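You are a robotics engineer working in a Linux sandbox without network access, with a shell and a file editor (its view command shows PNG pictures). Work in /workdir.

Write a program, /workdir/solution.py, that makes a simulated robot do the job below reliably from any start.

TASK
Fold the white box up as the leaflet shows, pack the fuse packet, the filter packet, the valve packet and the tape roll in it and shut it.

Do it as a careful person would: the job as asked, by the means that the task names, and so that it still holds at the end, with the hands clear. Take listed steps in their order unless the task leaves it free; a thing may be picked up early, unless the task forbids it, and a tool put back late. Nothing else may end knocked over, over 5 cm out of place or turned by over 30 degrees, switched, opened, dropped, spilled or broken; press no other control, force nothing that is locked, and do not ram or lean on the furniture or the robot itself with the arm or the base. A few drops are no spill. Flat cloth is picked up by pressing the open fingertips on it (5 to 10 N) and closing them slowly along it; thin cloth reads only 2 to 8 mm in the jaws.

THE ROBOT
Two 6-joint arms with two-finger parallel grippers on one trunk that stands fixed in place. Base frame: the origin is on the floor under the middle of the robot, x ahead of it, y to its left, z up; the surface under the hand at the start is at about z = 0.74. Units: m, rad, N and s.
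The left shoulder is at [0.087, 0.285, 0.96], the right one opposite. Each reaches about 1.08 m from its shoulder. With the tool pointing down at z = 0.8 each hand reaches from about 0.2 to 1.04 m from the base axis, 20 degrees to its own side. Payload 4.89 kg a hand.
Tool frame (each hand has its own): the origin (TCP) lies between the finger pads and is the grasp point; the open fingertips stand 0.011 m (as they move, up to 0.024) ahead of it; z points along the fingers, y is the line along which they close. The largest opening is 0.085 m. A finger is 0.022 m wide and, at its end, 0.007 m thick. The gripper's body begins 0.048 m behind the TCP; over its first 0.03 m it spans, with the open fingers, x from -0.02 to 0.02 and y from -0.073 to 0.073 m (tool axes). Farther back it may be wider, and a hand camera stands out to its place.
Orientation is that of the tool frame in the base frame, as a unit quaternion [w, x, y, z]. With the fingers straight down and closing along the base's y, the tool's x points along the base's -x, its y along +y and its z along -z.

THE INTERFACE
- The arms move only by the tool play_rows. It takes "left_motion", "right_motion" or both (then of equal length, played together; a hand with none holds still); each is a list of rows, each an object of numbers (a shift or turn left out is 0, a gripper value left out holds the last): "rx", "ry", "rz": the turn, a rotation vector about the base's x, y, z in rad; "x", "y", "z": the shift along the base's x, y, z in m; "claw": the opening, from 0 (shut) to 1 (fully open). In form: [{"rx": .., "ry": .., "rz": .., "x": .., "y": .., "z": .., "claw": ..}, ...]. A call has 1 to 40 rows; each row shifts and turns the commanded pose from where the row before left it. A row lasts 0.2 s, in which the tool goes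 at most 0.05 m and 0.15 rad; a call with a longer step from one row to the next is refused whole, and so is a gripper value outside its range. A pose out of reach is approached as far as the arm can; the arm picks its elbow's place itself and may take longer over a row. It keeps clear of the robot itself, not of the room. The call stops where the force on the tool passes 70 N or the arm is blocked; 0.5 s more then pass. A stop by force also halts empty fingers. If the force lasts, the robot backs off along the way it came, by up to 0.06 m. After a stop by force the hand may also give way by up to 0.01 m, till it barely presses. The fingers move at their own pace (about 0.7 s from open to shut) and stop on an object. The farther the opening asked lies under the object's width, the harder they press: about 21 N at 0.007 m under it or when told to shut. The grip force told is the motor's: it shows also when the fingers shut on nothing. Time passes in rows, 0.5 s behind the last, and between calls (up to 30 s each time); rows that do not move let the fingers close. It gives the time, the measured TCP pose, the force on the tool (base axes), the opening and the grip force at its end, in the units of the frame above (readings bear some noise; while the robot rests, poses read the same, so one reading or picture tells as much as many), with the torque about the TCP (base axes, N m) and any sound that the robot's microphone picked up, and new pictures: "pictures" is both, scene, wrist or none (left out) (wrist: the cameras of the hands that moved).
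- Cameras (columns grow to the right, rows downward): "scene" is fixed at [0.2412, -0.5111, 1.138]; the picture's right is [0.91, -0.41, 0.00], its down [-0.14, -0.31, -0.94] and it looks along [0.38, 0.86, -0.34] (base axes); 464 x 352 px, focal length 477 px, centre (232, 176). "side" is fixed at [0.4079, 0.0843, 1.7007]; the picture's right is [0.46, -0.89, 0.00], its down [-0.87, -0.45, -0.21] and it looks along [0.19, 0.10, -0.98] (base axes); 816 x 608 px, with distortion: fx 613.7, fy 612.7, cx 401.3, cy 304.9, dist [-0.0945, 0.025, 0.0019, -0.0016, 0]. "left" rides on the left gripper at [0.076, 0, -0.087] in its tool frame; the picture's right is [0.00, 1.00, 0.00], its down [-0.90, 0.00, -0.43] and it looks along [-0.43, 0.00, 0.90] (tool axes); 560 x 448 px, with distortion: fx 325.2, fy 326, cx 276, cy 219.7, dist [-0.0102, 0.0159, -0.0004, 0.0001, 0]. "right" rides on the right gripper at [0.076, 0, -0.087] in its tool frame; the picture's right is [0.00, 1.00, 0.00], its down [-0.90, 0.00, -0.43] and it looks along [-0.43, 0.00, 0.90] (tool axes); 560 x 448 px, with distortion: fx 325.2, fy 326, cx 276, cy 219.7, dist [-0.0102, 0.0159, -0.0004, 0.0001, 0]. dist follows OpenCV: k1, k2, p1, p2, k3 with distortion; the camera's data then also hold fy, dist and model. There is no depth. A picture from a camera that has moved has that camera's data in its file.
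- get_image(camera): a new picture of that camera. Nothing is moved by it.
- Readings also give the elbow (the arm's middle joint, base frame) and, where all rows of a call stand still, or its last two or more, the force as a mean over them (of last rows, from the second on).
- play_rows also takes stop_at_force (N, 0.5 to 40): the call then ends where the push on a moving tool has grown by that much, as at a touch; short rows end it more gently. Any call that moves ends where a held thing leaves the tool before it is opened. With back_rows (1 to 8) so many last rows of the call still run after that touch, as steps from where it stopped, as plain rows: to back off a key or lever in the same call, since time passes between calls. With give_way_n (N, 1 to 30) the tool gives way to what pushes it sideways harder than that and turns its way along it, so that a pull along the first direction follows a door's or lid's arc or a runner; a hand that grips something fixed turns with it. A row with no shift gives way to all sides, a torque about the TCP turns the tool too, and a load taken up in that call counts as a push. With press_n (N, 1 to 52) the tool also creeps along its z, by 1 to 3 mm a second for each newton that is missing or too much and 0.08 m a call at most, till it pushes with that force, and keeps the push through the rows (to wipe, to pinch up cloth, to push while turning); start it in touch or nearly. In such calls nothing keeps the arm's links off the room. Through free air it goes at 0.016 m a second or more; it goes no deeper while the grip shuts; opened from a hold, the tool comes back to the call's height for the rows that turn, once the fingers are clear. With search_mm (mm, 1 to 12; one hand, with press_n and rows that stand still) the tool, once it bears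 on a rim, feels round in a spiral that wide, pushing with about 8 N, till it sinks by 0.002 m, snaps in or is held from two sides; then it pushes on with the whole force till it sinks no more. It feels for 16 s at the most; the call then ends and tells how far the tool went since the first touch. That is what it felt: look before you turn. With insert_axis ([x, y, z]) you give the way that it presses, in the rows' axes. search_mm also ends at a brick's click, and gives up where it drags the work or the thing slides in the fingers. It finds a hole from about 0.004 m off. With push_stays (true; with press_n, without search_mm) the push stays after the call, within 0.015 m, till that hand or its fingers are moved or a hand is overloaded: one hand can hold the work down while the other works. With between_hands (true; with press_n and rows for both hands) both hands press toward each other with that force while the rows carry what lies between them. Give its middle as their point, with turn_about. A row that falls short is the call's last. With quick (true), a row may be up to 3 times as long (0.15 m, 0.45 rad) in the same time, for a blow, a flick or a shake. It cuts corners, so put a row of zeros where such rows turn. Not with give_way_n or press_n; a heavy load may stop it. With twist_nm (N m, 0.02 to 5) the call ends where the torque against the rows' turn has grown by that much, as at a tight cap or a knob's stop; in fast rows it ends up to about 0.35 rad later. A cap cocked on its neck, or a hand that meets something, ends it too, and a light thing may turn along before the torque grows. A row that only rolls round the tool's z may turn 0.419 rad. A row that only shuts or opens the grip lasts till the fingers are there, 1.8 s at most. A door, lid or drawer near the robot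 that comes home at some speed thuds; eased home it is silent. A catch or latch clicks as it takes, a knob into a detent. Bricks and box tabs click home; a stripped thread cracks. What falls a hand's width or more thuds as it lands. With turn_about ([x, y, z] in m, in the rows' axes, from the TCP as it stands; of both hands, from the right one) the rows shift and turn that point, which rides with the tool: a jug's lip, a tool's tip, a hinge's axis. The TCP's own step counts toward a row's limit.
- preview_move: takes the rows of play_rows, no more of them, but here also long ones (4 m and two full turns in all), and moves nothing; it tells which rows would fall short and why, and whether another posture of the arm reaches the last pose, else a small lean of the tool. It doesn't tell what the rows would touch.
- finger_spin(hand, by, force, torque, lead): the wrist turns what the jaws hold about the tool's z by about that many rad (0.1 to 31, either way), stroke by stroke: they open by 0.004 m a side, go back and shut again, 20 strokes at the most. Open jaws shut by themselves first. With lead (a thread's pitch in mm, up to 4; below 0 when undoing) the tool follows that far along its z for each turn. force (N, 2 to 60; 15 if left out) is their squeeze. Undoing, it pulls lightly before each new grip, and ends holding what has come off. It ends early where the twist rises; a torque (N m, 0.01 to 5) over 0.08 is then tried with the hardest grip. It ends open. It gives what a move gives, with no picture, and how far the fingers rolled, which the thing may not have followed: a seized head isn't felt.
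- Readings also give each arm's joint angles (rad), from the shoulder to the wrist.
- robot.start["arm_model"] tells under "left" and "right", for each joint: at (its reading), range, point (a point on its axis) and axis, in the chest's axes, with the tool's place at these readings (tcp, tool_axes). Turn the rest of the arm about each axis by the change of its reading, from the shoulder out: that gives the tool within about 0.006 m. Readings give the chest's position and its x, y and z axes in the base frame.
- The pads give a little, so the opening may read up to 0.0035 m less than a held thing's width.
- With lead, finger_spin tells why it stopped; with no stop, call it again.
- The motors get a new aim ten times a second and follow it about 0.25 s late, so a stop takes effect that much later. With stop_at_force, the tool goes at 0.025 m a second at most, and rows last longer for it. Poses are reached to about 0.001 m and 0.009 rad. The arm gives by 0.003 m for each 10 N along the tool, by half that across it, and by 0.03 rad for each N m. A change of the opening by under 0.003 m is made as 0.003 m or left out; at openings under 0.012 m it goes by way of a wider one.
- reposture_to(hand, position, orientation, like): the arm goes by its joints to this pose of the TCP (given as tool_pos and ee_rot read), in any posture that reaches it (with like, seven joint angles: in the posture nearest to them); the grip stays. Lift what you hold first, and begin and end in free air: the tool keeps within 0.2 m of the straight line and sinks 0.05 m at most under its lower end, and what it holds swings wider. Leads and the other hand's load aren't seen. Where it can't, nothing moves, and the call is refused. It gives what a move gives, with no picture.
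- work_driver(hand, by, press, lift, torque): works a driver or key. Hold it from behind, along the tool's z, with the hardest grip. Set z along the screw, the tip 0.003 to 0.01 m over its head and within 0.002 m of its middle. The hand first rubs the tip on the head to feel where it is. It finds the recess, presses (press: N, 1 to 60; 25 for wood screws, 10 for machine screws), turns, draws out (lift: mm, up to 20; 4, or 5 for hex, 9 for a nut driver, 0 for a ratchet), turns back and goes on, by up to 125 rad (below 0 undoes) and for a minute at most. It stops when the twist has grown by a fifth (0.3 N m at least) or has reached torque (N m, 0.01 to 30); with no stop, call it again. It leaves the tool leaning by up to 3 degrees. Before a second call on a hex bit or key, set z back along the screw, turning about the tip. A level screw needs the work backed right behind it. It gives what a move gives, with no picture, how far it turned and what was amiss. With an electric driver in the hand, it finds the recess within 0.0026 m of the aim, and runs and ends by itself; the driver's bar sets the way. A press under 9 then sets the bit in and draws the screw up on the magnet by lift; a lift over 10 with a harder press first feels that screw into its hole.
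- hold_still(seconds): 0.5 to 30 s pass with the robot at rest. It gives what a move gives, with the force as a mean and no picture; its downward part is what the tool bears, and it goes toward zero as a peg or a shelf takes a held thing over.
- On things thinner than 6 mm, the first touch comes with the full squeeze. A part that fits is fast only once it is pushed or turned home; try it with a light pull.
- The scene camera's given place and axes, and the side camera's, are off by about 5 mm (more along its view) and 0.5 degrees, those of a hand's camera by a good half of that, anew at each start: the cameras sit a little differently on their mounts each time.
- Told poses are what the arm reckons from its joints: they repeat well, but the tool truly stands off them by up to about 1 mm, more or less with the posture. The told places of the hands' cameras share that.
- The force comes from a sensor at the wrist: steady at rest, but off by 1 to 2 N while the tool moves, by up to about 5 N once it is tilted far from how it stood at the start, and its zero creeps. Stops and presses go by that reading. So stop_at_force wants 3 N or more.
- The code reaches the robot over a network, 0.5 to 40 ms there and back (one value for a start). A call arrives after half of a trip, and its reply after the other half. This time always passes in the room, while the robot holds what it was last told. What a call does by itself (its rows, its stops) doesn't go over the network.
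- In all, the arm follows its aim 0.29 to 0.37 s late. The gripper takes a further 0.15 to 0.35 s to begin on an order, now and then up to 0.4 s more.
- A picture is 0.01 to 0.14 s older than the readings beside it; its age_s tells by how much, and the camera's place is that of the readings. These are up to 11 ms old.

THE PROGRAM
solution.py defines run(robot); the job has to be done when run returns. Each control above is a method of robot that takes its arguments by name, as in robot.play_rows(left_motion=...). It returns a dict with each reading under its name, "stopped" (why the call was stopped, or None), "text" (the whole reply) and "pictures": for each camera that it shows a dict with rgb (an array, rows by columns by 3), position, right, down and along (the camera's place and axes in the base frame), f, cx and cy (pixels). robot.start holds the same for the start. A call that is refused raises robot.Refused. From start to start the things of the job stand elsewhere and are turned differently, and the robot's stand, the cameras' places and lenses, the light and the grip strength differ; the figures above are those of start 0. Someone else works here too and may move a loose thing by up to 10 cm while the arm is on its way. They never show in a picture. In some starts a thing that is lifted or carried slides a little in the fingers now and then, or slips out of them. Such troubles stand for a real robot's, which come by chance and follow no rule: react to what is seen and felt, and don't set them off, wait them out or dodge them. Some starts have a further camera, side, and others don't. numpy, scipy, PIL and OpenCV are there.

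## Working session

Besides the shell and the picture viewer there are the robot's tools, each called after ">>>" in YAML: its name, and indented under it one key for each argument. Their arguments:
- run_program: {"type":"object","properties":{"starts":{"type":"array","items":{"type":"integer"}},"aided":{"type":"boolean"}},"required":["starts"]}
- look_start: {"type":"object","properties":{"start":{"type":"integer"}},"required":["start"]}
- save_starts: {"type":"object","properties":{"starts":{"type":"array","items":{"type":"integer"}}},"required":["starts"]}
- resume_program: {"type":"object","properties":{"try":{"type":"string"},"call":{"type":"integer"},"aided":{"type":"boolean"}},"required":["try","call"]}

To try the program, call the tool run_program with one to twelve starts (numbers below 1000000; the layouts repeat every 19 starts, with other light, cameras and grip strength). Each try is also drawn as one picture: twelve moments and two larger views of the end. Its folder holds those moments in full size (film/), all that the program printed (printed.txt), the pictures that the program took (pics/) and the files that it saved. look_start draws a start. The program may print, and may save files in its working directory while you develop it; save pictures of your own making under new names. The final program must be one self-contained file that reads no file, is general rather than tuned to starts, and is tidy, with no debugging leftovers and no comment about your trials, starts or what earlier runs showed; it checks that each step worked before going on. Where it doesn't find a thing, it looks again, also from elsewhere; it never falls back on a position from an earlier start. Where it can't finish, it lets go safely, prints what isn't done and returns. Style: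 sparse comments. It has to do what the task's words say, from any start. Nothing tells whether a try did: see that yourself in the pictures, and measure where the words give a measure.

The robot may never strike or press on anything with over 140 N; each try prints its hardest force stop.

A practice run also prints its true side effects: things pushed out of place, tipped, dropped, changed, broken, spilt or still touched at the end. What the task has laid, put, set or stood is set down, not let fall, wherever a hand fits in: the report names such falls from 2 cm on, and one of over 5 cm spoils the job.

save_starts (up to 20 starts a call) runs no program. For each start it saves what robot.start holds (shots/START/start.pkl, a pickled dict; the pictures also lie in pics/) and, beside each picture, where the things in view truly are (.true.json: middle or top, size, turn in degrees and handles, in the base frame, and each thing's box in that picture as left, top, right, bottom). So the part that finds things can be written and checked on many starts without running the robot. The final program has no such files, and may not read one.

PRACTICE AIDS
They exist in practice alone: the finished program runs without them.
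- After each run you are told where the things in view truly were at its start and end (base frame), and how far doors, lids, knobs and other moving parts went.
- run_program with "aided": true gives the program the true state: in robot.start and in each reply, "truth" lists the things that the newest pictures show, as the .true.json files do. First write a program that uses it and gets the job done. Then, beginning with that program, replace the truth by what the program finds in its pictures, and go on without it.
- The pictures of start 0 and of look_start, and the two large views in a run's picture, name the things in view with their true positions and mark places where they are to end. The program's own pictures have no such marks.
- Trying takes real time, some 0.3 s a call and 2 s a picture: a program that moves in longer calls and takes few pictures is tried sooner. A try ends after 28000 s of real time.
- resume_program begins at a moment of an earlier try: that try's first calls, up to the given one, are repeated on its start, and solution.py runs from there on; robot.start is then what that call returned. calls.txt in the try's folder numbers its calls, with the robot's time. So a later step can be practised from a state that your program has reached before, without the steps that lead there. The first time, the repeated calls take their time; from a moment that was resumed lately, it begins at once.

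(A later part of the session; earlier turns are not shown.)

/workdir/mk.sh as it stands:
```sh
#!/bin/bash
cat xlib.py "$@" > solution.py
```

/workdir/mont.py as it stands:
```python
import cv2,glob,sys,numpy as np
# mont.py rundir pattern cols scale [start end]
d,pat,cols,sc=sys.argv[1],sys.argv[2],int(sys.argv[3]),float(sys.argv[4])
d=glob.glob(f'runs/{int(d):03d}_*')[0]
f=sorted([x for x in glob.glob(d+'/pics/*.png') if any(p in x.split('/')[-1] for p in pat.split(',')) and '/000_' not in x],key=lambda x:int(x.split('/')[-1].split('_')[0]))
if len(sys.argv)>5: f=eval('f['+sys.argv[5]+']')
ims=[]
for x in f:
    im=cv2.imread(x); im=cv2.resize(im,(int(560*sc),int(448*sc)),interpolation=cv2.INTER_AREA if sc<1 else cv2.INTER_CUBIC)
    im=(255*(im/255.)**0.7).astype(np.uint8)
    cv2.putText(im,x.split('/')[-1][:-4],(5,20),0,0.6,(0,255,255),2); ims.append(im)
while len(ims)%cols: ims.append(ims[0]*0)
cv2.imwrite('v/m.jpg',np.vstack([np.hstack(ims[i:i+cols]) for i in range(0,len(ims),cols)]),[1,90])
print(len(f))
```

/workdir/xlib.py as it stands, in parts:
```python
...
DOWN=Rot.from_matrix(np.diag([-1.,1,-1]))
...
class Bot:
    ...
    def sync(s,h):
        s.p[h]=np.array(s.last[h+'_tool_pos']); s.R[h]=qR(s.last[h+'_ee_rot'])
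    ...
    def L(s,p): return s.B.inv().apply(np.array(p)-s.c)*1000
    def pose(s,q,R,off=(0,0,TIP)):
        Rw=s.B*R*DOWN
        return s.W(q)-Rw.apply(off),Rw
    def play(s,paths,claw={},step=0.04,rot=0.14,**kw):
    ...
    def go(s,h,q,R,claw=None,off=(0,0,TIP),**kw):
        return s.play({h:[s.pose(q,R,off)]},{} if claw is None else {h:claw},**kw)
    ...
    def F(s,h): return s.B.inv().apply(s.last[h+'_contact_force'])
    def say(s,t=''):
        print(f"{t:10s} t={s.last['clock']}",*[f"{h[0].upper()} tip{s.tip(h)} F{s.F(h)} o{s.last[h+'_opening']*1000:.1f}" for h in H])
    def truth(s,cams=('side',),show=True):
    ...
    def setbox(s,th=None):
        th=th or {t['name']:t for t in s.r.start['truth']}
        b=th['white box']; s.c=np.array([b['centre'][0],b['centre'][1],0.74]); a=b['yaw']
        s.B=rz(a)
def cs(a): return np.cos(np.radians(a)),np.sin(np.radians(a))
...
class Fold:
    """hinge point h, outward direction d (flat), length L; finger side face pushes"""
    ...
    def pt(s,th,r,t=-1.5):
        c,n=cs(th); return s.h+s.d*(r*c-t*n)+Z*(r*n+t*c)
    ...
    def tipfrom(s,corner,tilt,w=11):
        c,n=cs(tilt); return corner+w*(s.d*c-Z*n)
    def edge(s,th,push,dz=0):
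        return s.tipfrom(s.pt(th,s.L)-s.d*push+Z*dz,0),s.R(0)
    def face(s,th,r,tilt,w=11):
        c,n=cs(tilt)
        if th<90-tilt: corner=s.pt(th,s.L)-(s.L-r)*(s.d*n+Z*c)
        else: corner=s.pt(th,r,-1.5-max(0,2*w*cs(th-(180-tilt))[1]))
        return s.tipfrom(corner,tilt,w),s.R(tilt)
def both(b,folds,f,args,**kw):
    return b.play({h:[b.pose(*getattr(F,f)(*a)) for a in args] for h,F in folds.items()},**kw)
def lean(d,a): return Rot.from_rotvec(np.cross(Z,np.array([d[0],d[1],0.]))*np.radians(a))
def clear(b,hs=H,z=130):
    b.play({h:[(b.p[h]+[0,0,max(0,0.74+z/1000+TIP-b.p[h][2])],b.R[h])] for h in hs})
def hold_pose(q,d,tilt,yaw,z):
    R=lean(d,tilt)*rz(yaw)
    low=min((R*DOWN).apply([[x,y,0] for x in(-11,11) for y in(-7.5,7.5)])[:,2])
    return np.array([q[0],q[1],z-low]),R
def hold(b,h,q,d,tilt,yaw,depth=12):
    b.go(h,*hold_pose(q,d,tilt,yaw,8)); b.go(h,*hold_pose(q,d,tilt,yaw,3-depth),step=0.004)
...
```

>>> run_program:
  starts: [0]
  aided: true

```text
start 0: the program ran to its end; ended at 97 s after 47 calls; force stops 0; side effects: none; picture: runs/011_start0/film.png
truly, at the start (base frame, m): white box middle [0.522, 0.152, 0.741], turned 6.0 degrees; fuse packet middle [0.692, 0.445, 0.748], turned 167.0 degrees; white box inside top [0.522, 0.154, 0.743], turned 6.0 degrees; filter packet middle [0.735, 0.221, 0.749], turned -12.0 degrees; valve packet middle [0.734, 0.082, 0.749], turned -7.0 degrees; tape roll middle [0.668, -0.051, 0.748], turned -104.0 degrees; white box inner wall middle [0.538, -0.007, 0.741], turned to 0.0 degrees (shut 90.0, open 0.0); white box wall top middle [0.535, 0.02, 0.741], turned to -0.0 degrees (shut 90.0, open 0.0); white box lid middle [0.502, 0.357, 0.741], turned to 0.0 degrees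 (shut 90.0, open 0.0); white box front wall middle [0.532, 0.047, 0.741], turned to -0.0 degrees (shut 90.0, open 0.0); white box lid flap middle [0.493, 0.453, 0.741], turned to 0.0 degrees (shut 90.0, open 0.0); white box right lid wing middle [0.607, 0.371, 0.741], turned to 0.0 degrees (shut 90.0, open 0.0); white box back wall middle [0.512, 0.257, 0.741], turned to -0.0 degrees (shut 90.0, open 0.0); white box left lid wing middle [0.397, 0.35, 0.741], turned to 0.0 degrees (shut 90.0, open 0.0); white box right front ear middle [0.647, 0.056, 0.741], turned to -0.0 degrees (shut 90.0, open 0.0); white box left front ear middle [0.417, 0.034, 0.741], turned to -0.0 degrees (shut 90.0, open 0.0)
truly, at the end (base frame, m): white box middle [0.522, 0.154, 0.741], turned 5.0 degrees; fuse packet middle [0.692, 0.445, 0.748], turned 167.0 degrees; white box inside top [0.521, 0.155, 0.743], turned 5.0 degrees; filter packet middle [0.735, 0.221, 0.749], turned -12.0 degrees; valve packet middle [0.734, 0.082, 0.749], turned -7.0 degrees; tape roll middle [0.668, -0.051, 0.748], turned -104.0 degrees; white box right side middle [0.637, 0.164, 0.743], turned to 3.3 degrees (shut 90.0, open 0.0); white box left side middle [0.406, 0.143, 0.743], turned to 3.1 degrees (shut 90.0, open 0.0); white box front wall middle [0.531, 0.048, 0.742], turned to 0.1 degrees (shut 90.0, open 0.0); white box right back ear middle [0.627, 0.269, 0.743], turned to 0.1 degrees (shut 90.0, open 0.0); white box right front ear middle [0.646, 0.057, 0.743], turned to 0.0 degrees (shut 90.0, open 0.0); white box back wall middle [0.512, 0.259, 0.741], turned to 0.0 degrees (shut 90.0, open 0.0); white box wall top middle [0.533, 0.021, 0.742], turned to 0.0 degrees (shut 90.0, open 0.0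); white box left front ear middle [0.416, 0.036, 0.743], turned to 0.0 degrees (shut 90.0, open 0.0); white box left back ear middle [0.397, 0.248, 0.743], turned to 0.6 degrees (shut 90.0, open 0.0); white box inner wall middle [0.536, -0.006, 0.742], turned to 0.0 degrees (shut 90.0, open 0.0)
truly, parts that move: white box inner wall turns from 90 (shut) to 0 (open) degrees: 0 at the start, 0 to 0 on the way, 0 at the end; white box wall top turns from 90 (shut) to 0 (open) degrees: -0 at the start, -0 to -0 on the way, 0 at the end; white box lid turns from 90 (shut) to 0 (open) degrees: 0 at the start, 0 to 0 on the way, 0 at the end; white box front wall turns from 90 (shut) to 0 (open) degrees: -0 at the start, -0 to 0.2 on the way, 0.1 at the end; white box lid flap turns from 90 (shut) to 0 (open) degrees: 0 at the start, 0 to 0 on the way, 0 at the end; white box right lid wing turns from 90 (shut) to 0 (open) degrees: 0 at the start, 0 to 0 on the way, 0 at the end; white box back wall turns from 90 (shut) to 0 (open) degrees: -0 at the start, -0 to 0.1 on the way, 0 at the end; white box left lid wing turns from 90 (shut) to 0 (open) degrees: 0 at the start, 0 to 0 on the way, 0 at the end
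in         t=10.6 L tip[25.3 -0.4  3. ] F[ 9.3  0.5 20.9] o0.0 R tip[-138.6    0.1    0. ] F[-21.6  -2.    6.4] o0.0
top        t=14.2 L tip[25.2 -0.4  2.9] F[ 7.5  1.  22.4] o0.0 R tip[-120.4    0.4   36.4] F[-0.5 -0.  -0.3] o0.0
   box (array([13. , -0.4,  1. ]), 6.0, 0) {'left side': 3.0, 'left back ear': 0.7}
   box (array([13. , -0.4,  1. ]), 6.0, 0) {'left side': 3.0, 'left back ear': 0.7}
over       t=22.8 L tip[11.7 -0.   3. ] F[ 6.5  0.8 22.8] o0.0 R tip[-75.2   1.1  24.2] F[-1.6  0.3 -0.2] o0.0
   box (array([0., 0., 1.]), 6.0, 0) {'left side': 2.5, 'left back ear': 0.7}
   box (array([0., 0., 1.]), 6.0, 0) {'left side': 2.5, 'left back ear': 0.7}
over       t=29.4 L tip[11.5  0.   3. ] F[ 5.6  1.  22.7] o0.0 R tip[-75.1   0.5  23.9] F[-1.2 -0.4  0. ] o0.0
   box (array([0., 0., 1.]), 6.0, 0) {'left side': 2.5, 'left back ear': 0.7}
   box (array([0., 0., 1.]), 6.0, 0) {'left side': 2.5, 'left back ear': 0.7}
over       t=35.9 L tip[11.3  0.   3. ] F[ 5.4  1.  22.6] o0.0 R tip[-74.9   1.   24.1] F[-1.2  0.6 -0.2] o0.0
   box (array([0., 0., 1.]), 6.0, 0) {'left side': 2.6, 'left back ear': 0.7}
   box (array([-1. ,  0.1,  1. ]), 6.0, 0) {'left side': 2.6, 'left back ear': 0.7}
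held       t=66.2 L tip[10.7 -0.   3.1] F[ 3.9  1.1 23.1] o0.0 R tip[-75.4   0.9  23.6] F[-1.1 -0.2 -0.4] o0.0
   box (array([-1. ,  0.1,  1. ]), 6.0, 0) {'left side': 2.6, 'left back ear': 0.6}
   box (array([-1. ,  0.1,  1. ]), 6.0, 0) {'left side': 2.6, 'left back ear': 0.6}
in         t=81.2 L tip[136.7   0.4   1.1] F[17.6  0.8 -0.7] o0.0 R tip[-20.9   2.5   3.2] F[-9.6 -0.1 20.2] o0.0
top        t=84.9 L tip[120.6   0.   37. ] F[ 0.4  0.6 -1.4] o0.0 R tip[-20.7   2.5   3.1] F[-8.4  0.3 19.9] o0.0
   box (array([-13.8,   2.5,   1. ]), 5.0, 0) {'right side': 3.7, 'left side': 3.1, 'left back ear': 0.6}
   box (array([-13.8,   2.5,   1. ]), 5.0, 0) {'right side': 3.7, 'left side': 3.1, 'left back ear': 0.6}
over       t=93.4 L tip[66.   0.4 20.6] F[-0.2  0.7  0.4] o0.0 R tip[-6.1  0.   3.1] F[-6.9  0.6 19.7] o0.0
   box (array([0., 0., 1.]), 5.0, 0) {'right side': 3.3, 'left side': 3.1, 'left back ear': 0.6}
   box (array([0., 0., 1.]), 5.0, 0) {'right side': 3.3, 'left side': 3.1, 'left back ear': 0.6}
```

```bash
cd /workdir; head -18 runs/011*/printed.txt
```

```text
in         t=10.6 L tip[25.3 -0.4  3. ] F[ 9.3  0.5 20.9] o0.0 R tip[-138.6    0.1    0. ] F[-21.6  -2.    6.4] o0.0
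top        t=14.2 L tip[25.2 -0.4  2.9] F[ 7.5  1.  22.4] o0.0 R tip[-120.4    0.4   36.4] F[-0.5 -0.  -0.3] o0.0
   box (array([13. , -0.4,  1. ]), 6.0, 0) {'left side': 3.0, 'left back ear': 0.7}
   box (array([13. , -0.4,  1. ]), 6.0, 0) {'left side': 3.0, 'left back ear': 0.7}
over       t=22.8 L tip[11.7 -0.   3. ] F[ 6.5  0.8 22.8] o0.0 R tip[-75.2   1.1  24.2] F[-1.6  0.3 -0.2] o0.0
   box (array([0., 0., 1.]), 6.0, 0) {'left side': 2.5, 'left back ear': 0.7}
   box (array([0., 0., 1.]), 6.0, 0) {'left side': 2.5, 'left back ear': 0.7}
over       t=29.4 L tip[11.5  0.   3. ] F[ 5.6  1.  22.7] o0.0 R tip[-75.1   0.5  23.9] F[-1.2 -0.4  0. ] o0.0
   box (array([0., 0., 1.]), 6.0, 0) {'left side': 2.5, 'left back ear': 0.7}
   box (array([0., 0., 1.]), 6.0, 0) {'left side': 2.5, 'left back ear': 0.7}
over       t=35.9 L tip[11.3  0.   3. ] F[ 5.4  1.  22.6] o0.0 R tip[-74.9   1.   24.1] F[-1.2  0.6 -0.2] o0.0
   box (array([0., 0., 1.]), 6.0, 0) {'left side': 2.6, 'left back ear': 0.7}
   box (array([-1. ,  0.1,  1. ]), 6.0, 0) {'left side': 2.6, 'left back ear': 0.7}
held       t=66.2 L tip[10.7 -0.   3.1] F[ 3.9  1.1 23.1] o0.0 R tip[-75.4   0.9  23.6] F[-1.1 -0.2 -0.4] o0.0
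   box (array([-1. ,  0.1,  1. ]), 6.0, 0) {'left side': 2.6, 'left back ear': 0.6}
   box (array([-1. ,  0.1,  1. ]), 6.0, 0) {'left side': 2.6, 'left back ear': 0.6}
in         t=81.2 L tip[136.7   0.4   1.1] F[17.6  0.8 -0.7] o0.0 R tip[-20.9   2.5   3.2] F[-9.6 -0.1 20.2] o0.0
top        t=84.9 L tip[120.6   0.   37. ] F[ 0.4  0.6 -1.4] o0.0 R tip[-20.7   2.5   3.1] F[-8.4  0.3 19.9] o0.0
```

```bash
cd /workdir; python3 - <<'E'
s=open('xlib.py').read()
s=s[:s.index('def hold(b,h')]
s+='''
def give(R,F):
    z=(R*DOWN).apply(Z); F=np.array(F,float); a=z*(z@F); return 0.3*a+0.55*(F-a)
def hold(b,h,q,d,tilt,yaw,F=(0,0,30)):
    b.go(h,*hold_pose(q,d,tilt,yaw,7)); f0=b.F(h)
    p,R=hold_pose(q,d,tilt,yaw,3)
    b.go(h,p-[0,0,2],R,step=0.004)
    p=p-give(R,F); b.go(h,p,R,step=0.004)
    p=p-give(R,F-(b.F(h)-f0)); b.go(h,p,R,step=0.004); b.say('hold')
def arc(F,th,N,c):
    # N: radial force wanted, c: mm per N sideways
    co,si=cs(th)
    return F.tipfrom(F.pt(th,F.L)-F.d*N*co*c-Z*N*si*0.3,0),F.R(0)
def lift(b,fs,N=28,top=65,c=0.5):
    def mv(f,args,**kw): b.play({h:[b.pose(*f(F,*a)) for a in args] for h,F in fs.items()},**kw)
    mv(Fold.edge,[(0,-8,8)]); mv(Fold.edge,[(0,-8,-0.7)],step=0.003)
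    mv(Fold.edge,[(0,N*c,-0.7)],step=0.004); b.say('in')
    mv(arc,[(t,N*k,c) for t,k in [(6,1),(12,1),(20,1),(30,.9),(40,.8),(50,.7),(top,.6)]],step=0.004); b.say('top'); b.truth()
    mv(arc,[(t,N*k,c) for t,k in [(50,.5),(35,.4),(24,.3)]],step=0.006); mv(Fold.edge,[(24,-10)]); b.truth()
def over(b,h,F,top,tilt=25,r=35,th0=24,back=55):
    b.play({h:[b.pose(F.face(th0,r,tilt)[0]+F.d*10,F.R(tilt))]})
    b.play({h:[b.pose(*F.face(t,r+max(0,t-125)*.3,tilt)) for t in np.linspace(th0,top,10)]},step=0.006); b.say('over'); b.truth()
    b.play({h:[b.pose(*F.face(t,r+max(0,t-125)*.3,tilt)) for t in np.linspace(top,back,5)]},step=0.012); b.truth()
'''
open('xlib.py','w').write(s)
E
cat > e1.py <<'E'
def run(robot):
    b=Bot(robot); b.setbox()
    N=Fold((-91.5,0),(-1,0),48.5,0); F=Fold((91.5,0),(1,0),48.5,0)
    fs={'right':N,'left':F}
    both(b,fs,'edge',[(0,-8,100)],claw={'left':0,'right':0})
    lift(b,fs)
    assert b.th['white box left side']['now']>15
    b.setbox(b.th)
    clear(b,['left'],80)
    b.play({'left':[b.pose(*hold_pose((20,0),(1,0),25,-90,80))]})
    hold(b,'left',(20,0),(1,0),25,-90)
    over(b,'right',N,135)
    over(b,'right',N,135,th0=55)
    over(b,'right',N,135,th0=55)
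    b.play({'right':[b.pose(*N.face(t,35+max(0,t-125)*.3,25)) for t in np.linspace(55,135,6)]},step=0.01); b.last=robot.hold_still(seconds=25); b.say('held'); b.truth()
    b.play({'right':[b.pose(*N.face(t,35+max(0,t-125)*.3,25)) for t in np.linspace(135,50,6)]},step=0.01); b.truth()
    clear(b,z=80)
    b.play({'right':[b.pose(*hold_pose((-20,0),(-1,0),25,90,80))],'left':[b.pose(F.face(24,35,25)[0]+[10,0,70],F.R(25))]})
    hold(b,'right',(-20,0),(-1,0),25,90)
    over(b,'left',F,150)
    clear(b)
E
./mk.sh e1.py
```

```text
(no output)
```

>>> run_program:
  starts: [0]
  aided: true

```text
start 0: the program ran to its end; ended at 92 s after 47 calls; force stops 0; side effects: none; picture: runs/012_start0/film.png
truly, at the start (base frame, m): white box middle [0.522, 0.152, 0.741], turned 6.0 degrees; fuse packet middle [0.692, 0.445, 0.748], turned 167.0 degrees; white box inside top [0.522, 0.154, 0.743], turned 6.0 degrees; filter packet middle [0.735, 0.221, 0.749], turned -12.0 degrees; valve packet middle [0.734, 0.082, 0.749], turned -7.0 degrees; tape roll middle [0.668, -0.051, 0.748], turned -104.0 degrees; white box inner wall middle [0.538, -0.007, 0.741], turned to 0.0 degrees (shut 90.0, open 0.0); white box wall top middle [0.535, 0.02, 0.741], turned to -0.0 degrees (shut 90.0, open 0.0); white box lid middle [0.502, 0.357, 0.741], turned to 0.0 degrees (shut 90.0, open 0.0); white box front wall middle [0.532, 0.047, 0.741], turned to -0.0 degrees (shut 90.0, open 0.0); white box lid flap middle [0.493, 0.453, 0.741], turned to 0.0 degrees (shut 90.0, open 0.0); white box right lid wing middle [0.607, 0.371, 0.741], turned to 0.0 degrees (shut 90.0, open 0.0); white box back wall middle [0.512, 0.257, 0.741], turned to -0.0 degrees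 (shut 90.0, open 0.0); white box left lid wing middle [0.397, 0.35, 0.741], turned to 0.0 degrees (shut 90.0, open 0.0); white box right front ear middle [0.647, 0.056, 0.741], turned to -0.0 degrees (shut 90.0, open 0.0); white box left front ear middle [0.417, 0.034, 0.741], turned to -0.0 degrees (shut 90.0, open 0.0)
truly, at the end (base frame, m): white box middle [0.522, 0.153, 0.741], turned 5.0 degrees; fuse packet middle [0.692, 0.445, 0.748], turned 167.0 degrees; white box inside top [0.522, 0.155, 0.743], turned 5.0 degrees; filter packet middle [0.735, 0.221, 0.749], turned -12.0 degrees; valve packet middle [0.734, 0.082, 0.749], turned -7.0 degrees; tape roll middle [0.668, -0.051, 0.748], turned -104.0 degrees; white box right side middle [0.62, 0.162, 0.765], turned to 72.2 degrees (shut 90.0, open 0.0); white box left side middle [0.425, 0.144, 0.765], turned to 74.8 degrees (shut 90.0, open 0.0); white box right front ear middle [0.631, 0.055, 0.764], turned to -1.1 degrees (shut 90.0, open 0.0); white box right back ear middle [0.611, 0.267, 0.764], turned to -1.1 degrees (shut 90.0, open 0.0); white box left back ear middle [0.415, 0.249, 0.765], turned to 0.0 degrees (shut 90.0, open 0.0); white box left front ear middle [0.435, 0.037, 0.765], turned to 0.0 degrees (shut 90.0, open 0.0); white box front wall middle [0.532, 0.048, 0.742], turned to 0.0 degrees (shut 90.0, open 0.0); white box back wall middle [0.512, 0.258, 0.742], turned to 0.0 degrees (shut 90.0, open 0.0); white box wall top middle [0.534, 0.02, 0.742], turned to -0.0 degrees (shut 90.0, open 0.0); white box inner wall middle [0.537, -0.006, 0.742], turned to -0.0 degrees (shut 90.0, open 0.0)
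truly, parts that move: white box inner wall turns from 90 (shut) to 0 (open) degrees: 0 at the start, 0 to 0 on the way, -0 at the end; white box wall top turns from 90 (shut) to 0 (open) degrees: -0 at the start, -0 to -0 on the way, -0 at the end; white box lid turns from 90 (shut) to 0 (open) degrees: 0 at the start, 0 to 0 on the way, 0 at the end; white box front wall turns from 90 (shut) to 0 (open) degrees: -0 at the start, -0 to -0 on the way, 0 at the end; white box lid flap turns from 90 (shut) to 0 (open) degrees: 0 at the start, 0 to 0 on the way, 0 at the end; white box right lid wing turns from 90 (shut) to 0 (open) degrees: 0 at the start, 0 to 0 on the way, 0 at the end; white box back wall turns from 90 (shut) to 0 (open) degrees: -0 at the start, -0 to 0.1 on the way, 0 at the end; white box left lid wing turns from 90 (shut) to 0 (open) degrees: 0 at the start, 0 to 0 on the way, 0 at the end
in         t=6.8 L tip[149.7   0.4   4.6] F[35.2 -0.8  0.9] o0.0 R tip[-150.8   -0.2    0.1] F[-37.8  -2.7  11.4] o0.0
top        t=10.4 L tip[123.9   0.   44.1] F[8.7 2.4 7.4] o0.0 R tip[-123.5    0.3   43.2] F[-9.  -2.7  8.4] o0.0
   box (array([1.1, 0.9, 1. ]), 5.0, 0) {'left side': 63.8, 'right side': 66.1}
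   box (array([0., 0., 2.]), 5.0, 0) {'right side': 24.5, 'left side': 23.2}
hold       t=21.5 L tip[21.7 -1.4  3.1] F[-2.8 -1.3 24.6] o0.0 R tip[-158.2   -2.6   20.3] F[-0.4  0.  -0.1] o0.0
over       t=27.6 L tip[21.9 -1.3  3.1] F[-2.2 -1.3 24.5] o0.0 R tip[-77.4   0.4  25. ] F[-5.4  0.5 -0.2] o0.0
   box (array([ 1. , -0.1,  1. ]), 5.0, 0) {'left side': 130.9, 'right side': 24.5}
   box (array([ 1. , -0.1,  1. ]), 5.0, 0) {'left side': 66.6, 'right side': 24.5}
over       t=34.1 L tip[21.9 -1.2  3.1] F[-2.2 -1.2 24.3] o0.0 R tip[-76.9   0.6  24.4] F[-5.1 -0.1  0.8] o0.0
   box (array([ 1. , -0.1,  1. ]), 5.0, 0) {'left side': 132.1, 'right side': 24.5}
   box (array([ 1. , -0.1,  1. ]), 5.0, 0) {'left side': 70.6, 'right side': 24.5}
over       t=40.8 L tip[22.  -1.2  3.1] F[-1.8 -0.9 23.9] o0.0 R tip[-76.6   0.8  24.3] F[-5.2  0.2  0.6] o0.0
   box (array([ 1. , -0.1,  1. ]), 5.0, 0) {'left side': 132.7, 'right side': 24.6}
   box (array([ 1. , -0.1,  1. ]), 5.0, 0) {'left side': 73.1, 'right side': 24.6}
held       t=71.1 L tip[22.3 -1.   2.8] F[ 1.5 -0.3 23.6] o0.0 R tip[-76.6   0.9  24.1] F[-4.1  0.3  0.6] o0.0
   box (array([1.1, 0.9, 1. ]), 5.0, 0) {'left side': 132.5, 'right side': 24.6}
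   box (array([1.1, 0.9, 1. ]), 5.0, 0) {'left side': 78.7, 'right side': 24.6}
hold       t=82.5 L tip[150.3  -1.5  73.6] F[-0.2  0.6 -0.6] o0.0 R tip[-19.9   1.    3.1] F[-0.7 -3.3 24.4] o0.0
over       t=88.2 L tip[70.8 -1.6 23.7] F[11.4  1.3  5.3] o0.0 R tip[-20.6   1.    3.2] F[-3.2 -2.7 24.6] o0.0
   box (array([0.1, 1. , 1. ]), 5.0, 0) {'right side': 140.9, 'left side': 74.8, 'right front ear': -11.4, 'right back ear': -11.4}
   box (array([0.1, 1. , 1. ]), 5.0, 0) {'right side': 72.2, 'left side': 74.8, 'right front ear': -1.1, 'right back ear': -1.1}
```

```bash
cd /workdir
cat >> xlib.py <<'E'
SEC=np.array([[x,y,0] for x in(-11,11) for y in(-7.5,7.5)]+[[x,y,0] for x in(-8,8) for y in(-12.5,12.5)])
def earpose(su,sv,side,phi,r=36,s=20,up=0):
    c,n=cs(side); a=np.array([su*c,0,n]); ns=np.array([-su*n,0,c]); e=np.array([0,sv,0.])
    c,n=cs(phi); d=c*e+n*ns; out=n*e-c*ns
    R=lean((su,0),90-side)
    sup=max((R*DOWN).apply(SEC)@-out)
    return np.array([su*91.5,sv*78.3,1.5])+a*(s+up)+d*r+out*(1.5+sup),R
def ear(b,h,su,sv,side,top=172):
    b.go(h,*earpose(su,sv,side,-20,up=55))
    b.go(h,*earpose(su,sv,side,-20))
    b.play({h:[b.pose(*earpose(su,sv,side,p)) for p in np.linspace(-10,top,14)]},step=0.012); b.say('ear'); b.truth()
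    b.play({h:[b.pose(*earpose(su,sv,side,p)) for p in np.linspace(top,60,6)]+[b.pose(*earpose(su,sv,side,60,up=55))]},step=0.02); b.truth()
E
cat > e1.py <<'E'
def run(robot):
    b=Bot(robot); b.setbox(b.truth(show=False))
    b.play({'left':[b.pose(*hold_pose((0,50),(0,1),30,0,100))],'right':[b.pose(*earpose(-1,-1,75,-20,up=70))]})
    hold(b,'left',(0,50),(0,1),30,0)
    ear(b,'right',-1,-1,75)
    ear(b,'right',1,-1,73)
    clear(b,z=90)
    b.play({'right':[b.pose(*hold_pose((0,-45),(0,-1),30,0,90))],'left':[b.pose(*earpose(1,1,73,-20,up=70))]})
    hold(b,'right',(0,-45),(0,-1),30,0)
    ear(b,'left',1,1,73)
    ear(b,'left',-1,1,75)
    clear(b,z=90)
    b.setbox(b.truth())
    I=Fold((0,-133),(0,-1),48.5,90)
    b.play({'left':[b.pose(*hold_pose((0,-10),(0,1),25,0,90))],'right':[b.pose(*I.edge(0,-8,90))]})
    hold(b,'left',(0,-10),(0,1),25,0,F=(0,5,48))
    lift(b,{'right':I},N=20,top=70,c=0.6)
E
./mk.sh e1.py
```

```text
(no output)
```

>>> resume_program:
  try: "012_start0"
  call: 47
  aided: true

```text
start 0: the program ran to its end; ended at 163 s after 51 calls; force stops 0; side effects: spares box is still touched; picture: runs/013_start0/film.png
truly, at the start (base frame, m): white box middle [0.522, 0.152, 0.741], turned 6.0 degrees; fuse packet middle [0.692, 0.445, 0.748], turned 167.0 degrees; white box inside top [0.522, 0.154, 0.743], turned 6.0 degrees; filter packet middle [0.735, 0.221, 0.749], turned -12.0 degrees; valve packet middle [0.734, 0.082, 0.749], turned -7.0 degrees; tape roll middle [0.668, -0.051, 0.748], turned -104.0 degrees; white box inner wall middle [0.538, -0.007, 0.741], turned to 0.0 degrees (shut 90.0, open 0.0); white box wall top middle [0.535, 0.02, 0.741], turned to -0.0 degrees (shut 90.0, open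 0.0); white box lid middle [0.502, 0.357, 0.741], turned to 0.0 degrees (shut 90.0, open 0.0); white box front wall middle [0.532, 0.047, 0.741], turned to -0.0 degrees (shut 90.0, open 0.0); white box lid flap middle [0.493, 0.453, 0.741], turned to 0.0 degrees (shut 90.0, open 0.0); white box right lid wing middle [0.607, 0.371, 0.741], turned to 0.0 degrees (shut 90.0, open 0.0); white box back wall middle [0.512, 0.257, 0.741], turned to -0.0 degrees (shut 90.0, open 0.0); white box left lid wing middle [0.397, 0.35, 0.741], turned to 0.0 degrees (shut 90.0, open 0.0); white box right front ear middle [0.647, 0.056, 0.741], turned to -0.0 degrees (shut 90.0, open 0.0); white box left front ear middle [0.417, 0.034, 0.741], turned to -0.0 degrees (shut 90.0, open 0.0)
truly, at the end (base frame, m): white box middle [0.521, 0.153, 0.741], turned 5.0 degrees; fuse packet middle [0.692, 0.445, 0.748], turned 167.0 degrees; white box inside top [0.521, 0.155, 0.743], turned 5.0 degrees; filter packet middle [0.735, 0.221, 0.749], turned -12.0 degrees; valve packet middle [0.734, 0.082, 0.749], turned -7.0 degrees; tape roll middle [0.668, -0.051, 0.748], turned -104.0 degrees; white box inner wall middle [0.536, -0.004, 0.752], turned to 25.2 degrees (shut 90.0, open 0.0); white box wall top middle [0.534, 0.02, 0.742], turned to 0.2 degrees (shut 90.0, open 0.0); white box left side middle [0.423, 0.144, 0.764], turned to 71.8 degrees (shut 90.0, open 0.0); white box right side middle [0.622, 0.163, 0.763], turned to 65.3 degrees (shut 90.0, open 0.0); white box front wall middle [0.531, 0.048, 0.741], turned to -0.0 degrees (shut 90.0, open 0.0); white box left front ear middle [0.458, 0.067, 0.773], turned to 87.3 degrees (shut 90.0, open 0.0); white box left back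 ear middle [0.441, 0.225, 0.773], turned to 87.5 degrees (shut 90.0, open 0.0); white box back wall middle [0.511, 0.258, 0.741], turned to 0.1 degrees (shut 90.0, open 0.0); white box right front ear middle [0.604, 0.08, 0.775], turned to 85.0 degrees (shut 90.0, open 0.0); white box right back ear middle [0.59, 0.24, 0.774], turned to 86.7 degrees (shut 90.0, open 0.0)
truly, parts that move: white box inner wall turns from 90 (shut) to 0 (open) degrees: 0 at the start, 0 to 56.6 on the way, 25.2 at the end; white box wall top turns from 90 (shut) to 0 (open) degrees: -0 at the start, -0 to 13.1 on the way, 0.2 at the end; white box lid turns from 90 (shut) to 0 (open) degrees: 0 at the start, -0.1 to 0 on the way, -0.1 at the end; white box front wall turns from 90 (shut) to 0 (open) degrees: -0 at the start, -0 to 0.1 on the way, -0 at the end; white box lid flap turns from 90 (shut) to 0 (open) degrees: 0 at the start, 0 to 0 on the way, 0 at the end; white box right lid wing turns from 90 (shut) to 0 (open) degrees: 0 at the start, 0 to 0 on the way, 0 at the end; white box back wall turns from 90 (shut) to 0 (open) degrees: -0 at the start, -0 to 0.2 on the way, 0.1 at the end; white box left lid wing turns from 90 (shut) to 0 (open) degrees: 0 at the start, 0 to 0 on the way, 0 at the end
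 1.]), 5.0, 0) {'left front ear': 170.2, 'left side': 71.8, 'right back ear': -1.1, 'right side': 72.2}
   box (array([0., 0., 1.]), 5.0, 0) {'left front ear': 87.4, 'right back ear': -1.1, 'right side': 72.2, 'left side': 71.6}
ear        t=113.9 L tip[ 0.1 51.   3.2] F[ 0.1 -0.1 25.1] o0.0 R tip[ 79.2 -45.5  26.6] F[-0.4  0.1  1.3] o0.0
   box (array([0., 0., 1.]), 5.0, 0) {'right front ear': 165.5, 'right side': 65.0, 'right back ear': -1.1, 'left side': 71.6}
   box (array([0., 0., 1.]), 5.0, 0) {'right front ear': 85.1, 'right back ear': -1.1, 'left side': 71.6, 'right side': 65.0}
hold       t=124.6 L tip[141.8 108.7  79.8] F[-0.   1.   0.4] o0.0 R tip[  0.7 -46.7   3.5] F[-3.   1.  27.9] o0.0
ear        t=130.9 L tip[79.4 44.6 25.7] F[-0.7  0.8  0.4] o0.0 R tip[  0.7 -46.8   3.5] F[-2.8  1.3 28.2] o0.0
   box (array([-1. ,  0.1,  1. ]), 5.0, 0) {'right back ear': 168.5, 'right side': 65.4, 'left front ear': 87.3, 'right front ear': 85.0, 'left side': 71.6}
   box (array([-1. ,  0.1,  1. ]), 5.0, 0) {'left front ear': 87.3, 'right back ear': 86.7, 'right front ear': 85.0, 'left side': 71.6, 'right side': 65.3}
ear        t=140.2 L tip[-79.1  44.5  25.3] F[ 1.2 -0.2  0.3] o0.0 R tip[  0.8 -46.9   3.5] F[-2.2  1.3 27.8] o0.0
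   box (array([-1. ,  0.1,  1. ]), 5.0, 0) {'left back ear': 169.5, 'left side': 71.8, 'left front ear': 87.3, 'right front ear': 85.0, 'right side': 65.3, 'right back ear': 86.7}
   box (array([-1. ,  0.1,  1. ]), 5.0, 0) {'left front ear': 87.3, 'right front ear': 85.0, 'left back ear': 87.5, 'left side': 71.8, 'right side': 65.3}
   box (array([-1.1, -0.9,  2. ]), 5.0, 0) {'left back ear': 87.5, 'left front ear': 87.3, 'right front ear': 85.0, 'left side': 71.8, 'right side': 65.3}
hold       t=151.7 L tip[  0.8 -10.6   2.7] F[-1.   8.3 41. ] o0.0 R tip[  -0.7 -201.7   90.1] F[0.  0.5 0.3] o0.0
in         t=156.0 L tip[  0.8 -10.5   2.7] F[-0.6  9.9 40.8] o0.0 R tip[  -0.1 -192.6    0.1] F[ -1.1 -29.3   5.4] o0.0
top        t=159.8 L tip[ 0.7 -9.9  2.9] F[-1.2 10.9 40.8] o0.0 R tip[  -0.3 -163.1   45.3] F[-0.1 -4.8  5.2] o0.0
   box (array([0.1, 1. , 1. ]), 5.0, 0) {'inner wall': 56.6, 'wall top': 13.1, 'left side': 71.8, 'right side': 65.3, 'left front ear': 87.3, 'left back ear': 87.5, 'right front ear': 85.0, 'right back ear': 86.7}
   box (array([0.1, 1. , 1. ]), 5.0, 0) {'inner wall': 25.2, 'left side': 71.8, 'right side': 65.3, 'left front ear': 87.3, 'left back ear': 87.5, 'right front ear': 85.0, 'right back ear': 86.7}
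```

```bash
cd /workdir
cat >> xlib.py <<'E'
def rehold(b,h,dz=0):
    pass
def show(b,*names):
    th=b.truth(show=False); bx=th.get('white box')
    print('   box',bx and (b.L(bx['centre']),bx['yaw'],bx['tilt']),{k.replace('white box ',''):t['now'] for k,t in th.items() if 'now' in t and any(n in k for n in names)})
E
cat > e1.py <<'E'
def run(robot):
    b=Bot(robot); b.setbox(b.truth(show=False))
    b.say()
    clear(b,['left'],20)
    hold(b,'left',(0,30),(0,1),30,0,F=(0,0,30))
    I=Fold((0,-136.4),(0,-1),45,90)
    h='right'; tilt=25; r=33
    b.play({h:[b.pose(I.face(24,r,tilt)[0]+I.d*10,I.R(tilt))]})
    for ts in ([24,40,55,70,85],[100,115],[130],[145],[160],[170]):
        b.play({h:[b.pose(*I.face(t,r+max(0,t-125)*.3,tilt)) for t in ts]},step=0.006); b.say(str(ts[-1])); show(b,'wall')
    b.play({h:[b.pose(*I.face(t,r+max(0,t-125)*.3,tilt)) for t in np.linspace(170,55,5)]},step=0.012); b.truth()
    robot.get_image(camera='left'); robot.get_image(camera='scene')
E
./mk.sh e1.py; tail -1 runs/013*/calls.txt
```

```text
98 162.9 s get_image
```

>>> resume_program:
  try: "013_start0"
  call: 98
  aided: true

```text
start 0: the program ran to its end; ended at 182 s after 23 calls; force stops 0; side effects: spares box is still touched; picture: runs/014_start0/film.png
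truly, at the start (base frame, m): white box middle [0.522, 0.152, 0.741], turned 6.0 degrees; fuse packet middle [0.692, 0.445, 0.748], turned 167.0 degrees; white box inside top [0.522, 0.154, 0.743], turned 6.0 degrees; filter packet middle [0.735, 0.221, 0.749], turned -12.0 degrees; valve packet middle [0.734, 0.082, 0.749], turned -7.0 degrees; tape roll middle [0.668, -0.051, 0.748], turned -104.0 degrees; white box inner wall middle [0.538, -0.007, 0.741], turned to 0.0 degrees (shut 90.0, open 0.0); white box wall top middle [0.535, 0.02, 0.741], turned to -0.0 degrees (shut 90.0, open 0.0); white box lid middle [0.502, 0.357, 0.741], turned to 0.0 degrees (shut 90.0, open 0.0); white box front wall middle [0.532, 0.047, 0.741], turned to -0.0 degrees (shut 90.0, open 0.0); white box lid flap middle [0.493, 0.453, 0.741], turned to 0.0 degrees (shut 90.0, open 0.0); white box right lid wing middle [0.607, 0.371, 0.741], turned to 0.0 degrees (shut 90.0, open 0.0); white box back wall middle [0.512, 0.257, 0.741], turned to -0.0 degrees (shut 90.0, open 0.0); white box left lid wing middle [0.397, 0.35, 0.741], turned to 0.0 degrees (shut 90.0, open 0.0); white box right front ear middle [0.647, 0.056, 0.741], turned to -0.0 degrees (shut 90.0, open 0.0); white box left front ear middle [0.417, 0.034, 0.741], turned to -0.0 degrees (shut 90.0, open 0.0)
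truly, at the end (base frame, m): white box middle [0.518, 0.175, 0.741], turned 5.0 degrees; fuse packet middle [0.692, 0.445, 0.748], turned 167.0 degrees; white box inside top [0.518, 0.177, 0.743], turned 5.0 degrees; filter packet middle [0.735, 0.221, 0.749], turned -12.0 degrees; valve packet middle [0.734, 0.082, 0.749], turned -7.0 degrees; tape roll middle [0.668, -0.051, 0.748], turned -104.0 degrees; white box inner wall middle [0.532, 0.018, 0.752], turned to 25.0 degrees (shut 90.0, open 0.0); white box wall top middle [0.53, 0.042, 0.742], turned to 0.2 degrees (shut 90.0, open 0.0); white box back wall middle [0.509, 0.28, 0.741], turned to 0.2 degrees (shut 90.0, open 0.0); white box left back ear middle [0.438, 0.248, 0.773], turned to 87.0 degrees (shut 90.0, open 0.0); white box left side middle [0.42, 0.166, 0.764], turned to 71.8 degrees (shut 90.0, open 0.0); white box front wall middle [0.527, 0.069, 0.742], turned to 0.3 degrees (shut 90.0, open 0.0); white box right back ear middle [0.588, 0.261, 0.774], turned to 86.2 degrees (shut 90.0, open 0.0); white box right side middle [0.619, 0.184, 0.763], turned to 65.3 degrees (shut 90.0, open 0.0); white box left front ear middle [0.454, 0.089, 0.773], turned to 87.0 degrees (shut 90.0, open 0.0); white box right front ear middle [0.6, 0.101, 0.775], turned to 84.7 degrees (shut 90.0, open 0.0)
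truly, parts that move: white box inner wall turns from 90 (shut) to 0 (open) degrees: 0 at the start, 0 to 56.6 on the way, 25 at the end; white box wall top turns from 90 (shut) to 0 (open) degrees: -0 at the start, -0 to 13.1 on the way, 0.2 at the end; white box lid turns from 90 (shut) to 0 (open) degrees: 0 at the start, -0.1 to 0 on the way, -0.1 at the end; white box front wall turns from 90 (shut) to 0 (open) degrees: -0 at the start, -0 to 0.3 on the way, 0.3 at the end; white box lid flap turns from 90 (shut) to 0 (open) degrees: 0 at the start, 0 to 0 on the way, 0 at the end; white box right lid wing turns from 90 (shut) to 0 (open) degrees: 0 at the start, 0 to 0 on the way, 0 at the end; white box back wall turns from 90 (shut) to 0 (open) degrees: -0 at the start, -0 to 0.2 on the way, 0.2 at the end; white box left lid wing turns from 90 (shut) to 0 (open) degrees: 0 at the start, 0 to 0 on the way, 0 at the end
           t=162.9 L tip[  0.9 -10.8   2.9] F[-0.7 10.5 41.1] o0.0 R tip[  -0.7 -201.9   20.5] F[-0.1  0.5  0.3] o0.0
hold       t=168.3 L tip[-3.1 24.3  2.9] F[ 3.6 -2.2 49.2] o0.0 R tip[  -0.7 -202.    20.5] F[-0.6 -0.3  0.6] o0.0
85         t=172.5 L tip[-3.2 24.3  2.9] F[ 3.2 -2.2 49.3] o0.0 R tip[  -0.6 -150.7   29.4] F[0.2 0.6 1.8] o0.0
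   box (array([-1.1, 22.2,  1. ]), 5.0, 0) {'inner wall': 25.0, 'wall top': 0.2, 'front wall': 0.3, 'back wall': 0.2}
115        t=174.0 L tip[-3.2 24.3  2.9] F[ 3.6 -2.3 48.4] o0.0 R tip[  -0.3 -134.1   26.6] F[ 0.2 -0.1  1.9] o0.0
   box (array([-1.1, 22.2,  1. ]), 5.0, 0) {'inner wall': 25.0, 'wall top': 0.2, 'front wall': 0.3, 'back wall': 0.2}
130        t=175.2 L tip[-3.2 24.3  2.9] F[ 3.1 -2.  49.5] o0.0 R tip[  -0.1 -125.7   23.5] F[0.4 0.4 1.7] o0.0
   box (array([-1.1, 22.2,  1. ]), 5.0, 0) {'inner wall': 25.0, 'wall top': 0.2, 'front wall': 0.3, 'back wall': 0.2}
145        t=176.4 L tip[-3.3 24.4  2.9] F[ 3.2 -1.9 49. ] o0.0 R tip[  -0.1 -115.5   20. ] F[0.5 0.8 2. ] o0.0
   box (array([-1.1, 22.2,  1. ]), 5.0, 0) {'inner wall': 25.0, 'wall top': 0.2, 'front wall': 0.3, 'back wall': 0.2}
160        t=177.7 L tip[-3.3 24.4  2.9] F[ 2.8 -1.7 49.4] o0.0 R tip[  -0.4 -107.    14.4] F[ 0.7 -0.2  1.6] o0.0
   box (array([-1.1, 22.2,  1. ]), 5.0, 0) {'inner wall': 25.0, 'wall top': 0.2, 'front wall': 0.3, 'back wall': 0.2}
170        t=178.5 L tip[-3.3 24.4  2.9] F[ 2.4 -1.9 49.7] o0.0 R tip[  -0.1 -101.7   11.5] F[0.3 0.6 2.1] o0.0
   box (array([-1.1, 22.2,  1. ]), 5.0, 0) {'wall top': 0.2, 'inner wall': 25.0, 'front wall': 0.3, 'back wall': 0.2}
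   box (array([-1.1, 22.2,  1. ]), 5.0, 0) {'inner wall': 25.0, 'left back ear': 87.0, 'left side': 71.8, 'right back ear': 86.2, 'right side': 65.3, 'left front ear': 87.0, 'right front ear': 84.7}
```

```bash
cd /workdir
cat >> xlib.py <<'E'
def resync(b,hs,dz=30):
    b.play({h:[(b.p[h]+[0,0,dz/1000],b.R[h])] for h in hs}); b.last=b.r.hold_still(seconds=0.5)
    for h in hs: b.sync(h)
E
sed -i "s/    clear(b,\['left'\],20)/    resync(b,['left'])/" e1.py; ./mk.sh e1.py
```

```text
(no output)
```

>>> resume_program:
  try: "013_start0"
  call: 98
  aided: true

```text
start 0: the program ran to its end; ended at 181 s after 24 calls; force stops 0; side effects: spares box is still touched; picture: runs/015_start0/film.png
truly, at the start (base frame, m): white box middle [0.522, 0.152, 0.741], turned 6.0 degrees; fuse packet middle [0.692, 0.445, 0.748], turned 167.0 degrees; white box inside top [0.522, 0.154, 0.743], turned 6.0 degrees; filter packet middle [0.735, 0.221, 0.749], turned -12.0 degrees; valve packet middle [0.734, 0.082, 0.749], turned -7.0 degrees; tape roll middle [0.668, -0.051, 0.748], turned -104.0 degrees; white box inner wall middle [0.538, -0.007, 0.741], turned to 0.0 degrees (shut 90.0, open 0.0); white box wall top middle [0.535, 0.02, 0.741], turned to -0.0 degrees (shut 90.0, open 0.0); white box lid middle [0.502, 0.357, 0.741], turned to 0.0 degrees (shut 90.0, open 0.0); white box front wall middle [0.532, 0.047, 0.741], turned to -0.0 degrees (shut 90.0, open 0.0); white box lid flap middle [0.493, 0.453, 0.741], turned to 0.0 degrees (shut 90.0, open 0.0); white box right lid wing middle [0.607, 0.371, 0.741], turned to 0.0 degrees (shut 90.0, open 0.0); white box back wall middle [0.512, 0.257, 0.741], turned to -0.0 degrees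 (shut 90.0, open 0.0); white box left lid wing middle [0.397, 0.35, 0.741], turned to 0.0 degrees (shut 90.0, open 0.0); white box right front ear middle [0.647, 0.056, 0.741], turned to -0.0 degrees (shut 90.0, open 0.0); white box left front ear middle [0.417, 0.034, 0.741], turned to -0.0 degrees (shut 90.0, open 0.0)
truly, at the end (base frame, m): white box middle [0.52, 0.153, 0.741], turned 5.0 degrees; fuse packet middle [0.692, 0.445, 0.748], turned 167.0 degrees; white box inside top [0.52, 0.155, 0.743], turned 5.0 degrees; filter packet middle [0.735, 0.221, 0.749], turned -12.0 degrees; valve packet middle [0.734, 0.082, 0.749], turned -7.0 degrees; tape roll middle [0.668, -0.051, 0.748], turned -104.0 degrees; white box inner wall middle [0.533, 0.014, 0.765], turned to 81.1 degrees (shut 90.0, open 0.0); white box wall top middle [0.533, 0.02, 0.742], turned to 1.4 degrees (shut 90.0, open 0.0); white box back wall middle [0.51, 0.258, 0.741], turned to 0.1 degrees (shut 90.0, open 0.0); white box front wall middle [0.53, 0.048, 0.741], turned to -0.0 degrees (shut 90.0, open 0.0); white box left back ear middle [0.44, 0.225, 0.773], turned to 87.4 degrees (shut 90.0, open 0.0); white box right back ear middle [0.589, 0.24, 0.774], turned to 86.6 degrees (shut 90.0, open 0.0); white box right side middle [0.621, 0.162, 0.763], turned to 65.3 degrees (shut 90.0, open 0.0); white box left side middle [0.422, 0.144, 0.764], turned to 71.8 degrees (shut 90.0, open 0.0); white box left front ear middle [0.457, 0.067, 0.773], turned to 87.3 degrees (shut 90.0, open 0.0); white box right front ear middle [0.602, 0.08, 0.775], turned to 85.0 degrees (shut 90.0, open 0.0)
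truly, parts that move: white box inner wall turns from 90 (shut) to 0 (open) degrees: 0 at the start, 0 to 154.8 on the way, 81.1 at the end; white box wall top turns from 90 (shut) to 0 (open) degrees: -0 at the start, -0 to 13.6 on the way, 1.4 at the end; white box lid turns from 90 (shut) to 0 (open) degrees: 0 at the start, 0 to 0 on the way, 0 at the end; white box front wall turns from 90 (shut) to 0 (open) degrees: -0 at the start, -0.1 to 11.4 on the way, -0 at the end; white box lid flap turns from 90 (shut) to 0 (open) degrees: 0 at the start, 0 to 0 on the way, 0 at the end; white box right lid wing turns from 90 (shut) to 0 (open) degrees: 0 at the start, 0 to 0 on the way, 0 at the end; white box back wall turns from 90 (shut) to 0 (open) degrees: -0 at the start, -0 to 0.1 on the way, 0.1 at the end; white box left lid wing turns from 90 (shut) to 0 (open) degrees: 0 at the start, 0 to 0 on the way, 0 at the end
           t=162.9 L tip[  0.9 -10.8   2.9] F[-0.7 10.5 41.1] o0.0 R tip[  -0.7 -201.9   20.5] F[-0.1  0.5  0.3] o0.0
hold       t=169.1 L tip[ 0.7 30.8  3.3] F[-4.3  1.8 25.9] o0.0 R tip[  -0.3 -201.9   20.5] F[-0.3  0.2  0.2] o0.0
85         t=173.3 L tip[ 0.7 30.8  3.3] F[-3.8  1.7 25.8] o0.0 R tip[   0.2 -152.6   29.8] F[ 0.9 -5.7  2.6] o0.0
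   box (array([-1. ,  0.1,  1. ]), 5.0, 0) {'inner wall': 51.0, 'wall top': 10.8, 'back wall': 0.1, 'front wall': 11.4}
115        t=174.8 L tip[ 0.7 30.9  3.3] F[-3.8  2.  25.8] o0.0 R tip[   0.3 -135.4   28.1] F[ 2.2 -5.2  3.7] o0.0
   box (array([-1. ,  0.1,  1. ]), 5.0, 0) {'inner wall': 94.7, 'wall top': 13.6, 'front wall': 10.8, 'back wall': 0.1}
130        t=175.9 L tip[ 0.8 30.9  3.3] F[-3.7  2.  26.1] o0.0 R tip[  -0.  -126.1   24.9] F[ 0.6 -3.8  3.4] o0.0
   box (array([-1. ,  0.1,  1. ]), 5.0, 0) {'inner wall': 117.6, 'wall top': 12.2, 'front wall': 7.5, 'back wall': 0.1}
145        t=177.0 L tip[ 0.8 30.9  3.3] F[-3.6  1.9 25.5] o0.0 R tip[   0.4 -115.7   20.8] F[-0.3 -2.8  3.1] o0.0
   box (array([-1. ,  0.1,  1. ]), 5.0, 0) {'inner wall': 135.3, 'wall top': 10.8, 'front wall': 3.2, 'back wall': 0.1}
160        t=178.0 L tip[ 0.8 30.9  3.3] F[-3.5  2.2 25.6] o0.0 R tip[   0.1 -108.    15.9] F[ 0.8 -4.2  5.6] o0.0
   box (array([-1. ,  0.1,  1. ]), 5.0, 0) {'inner wall': 148.3, 'front wall': -0.0, 'wall top': 9.4, 'back wall': 0.1}
170        t=178.9 L tip[ 0.8 30.9  3.3] F[-3.4  2.4 25.5] o0.0 R tip[   0.5 -102.8   14.3] F[ 1.  -4.5  7. ] o0.0
   box (array([-1. ,  0.1,  1. ]), 5.0, 0) {'inner wall': 154.8, 'front wall': -0.1, 'wall top': 10.6, 'back wall': 0.1}
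   box (array([-1. ,  0.1,  1. ]), 5.0, 0) {'inner wall': 81.1, 'wall top': 1.4, 'left back ear': 87.4, 'right back ear': 86.6, 'right side': 65.3, 'left side': 71.8, 'left front ear': 87.3, 'right front ear': 85.0}
```

```bash
cd /workdir; python3 mont.py 15 left,scene,side 3 1.1 -3:; tail -1 runs/015*/calls.txt
```

```text
3
122 181.4 s get_image
```

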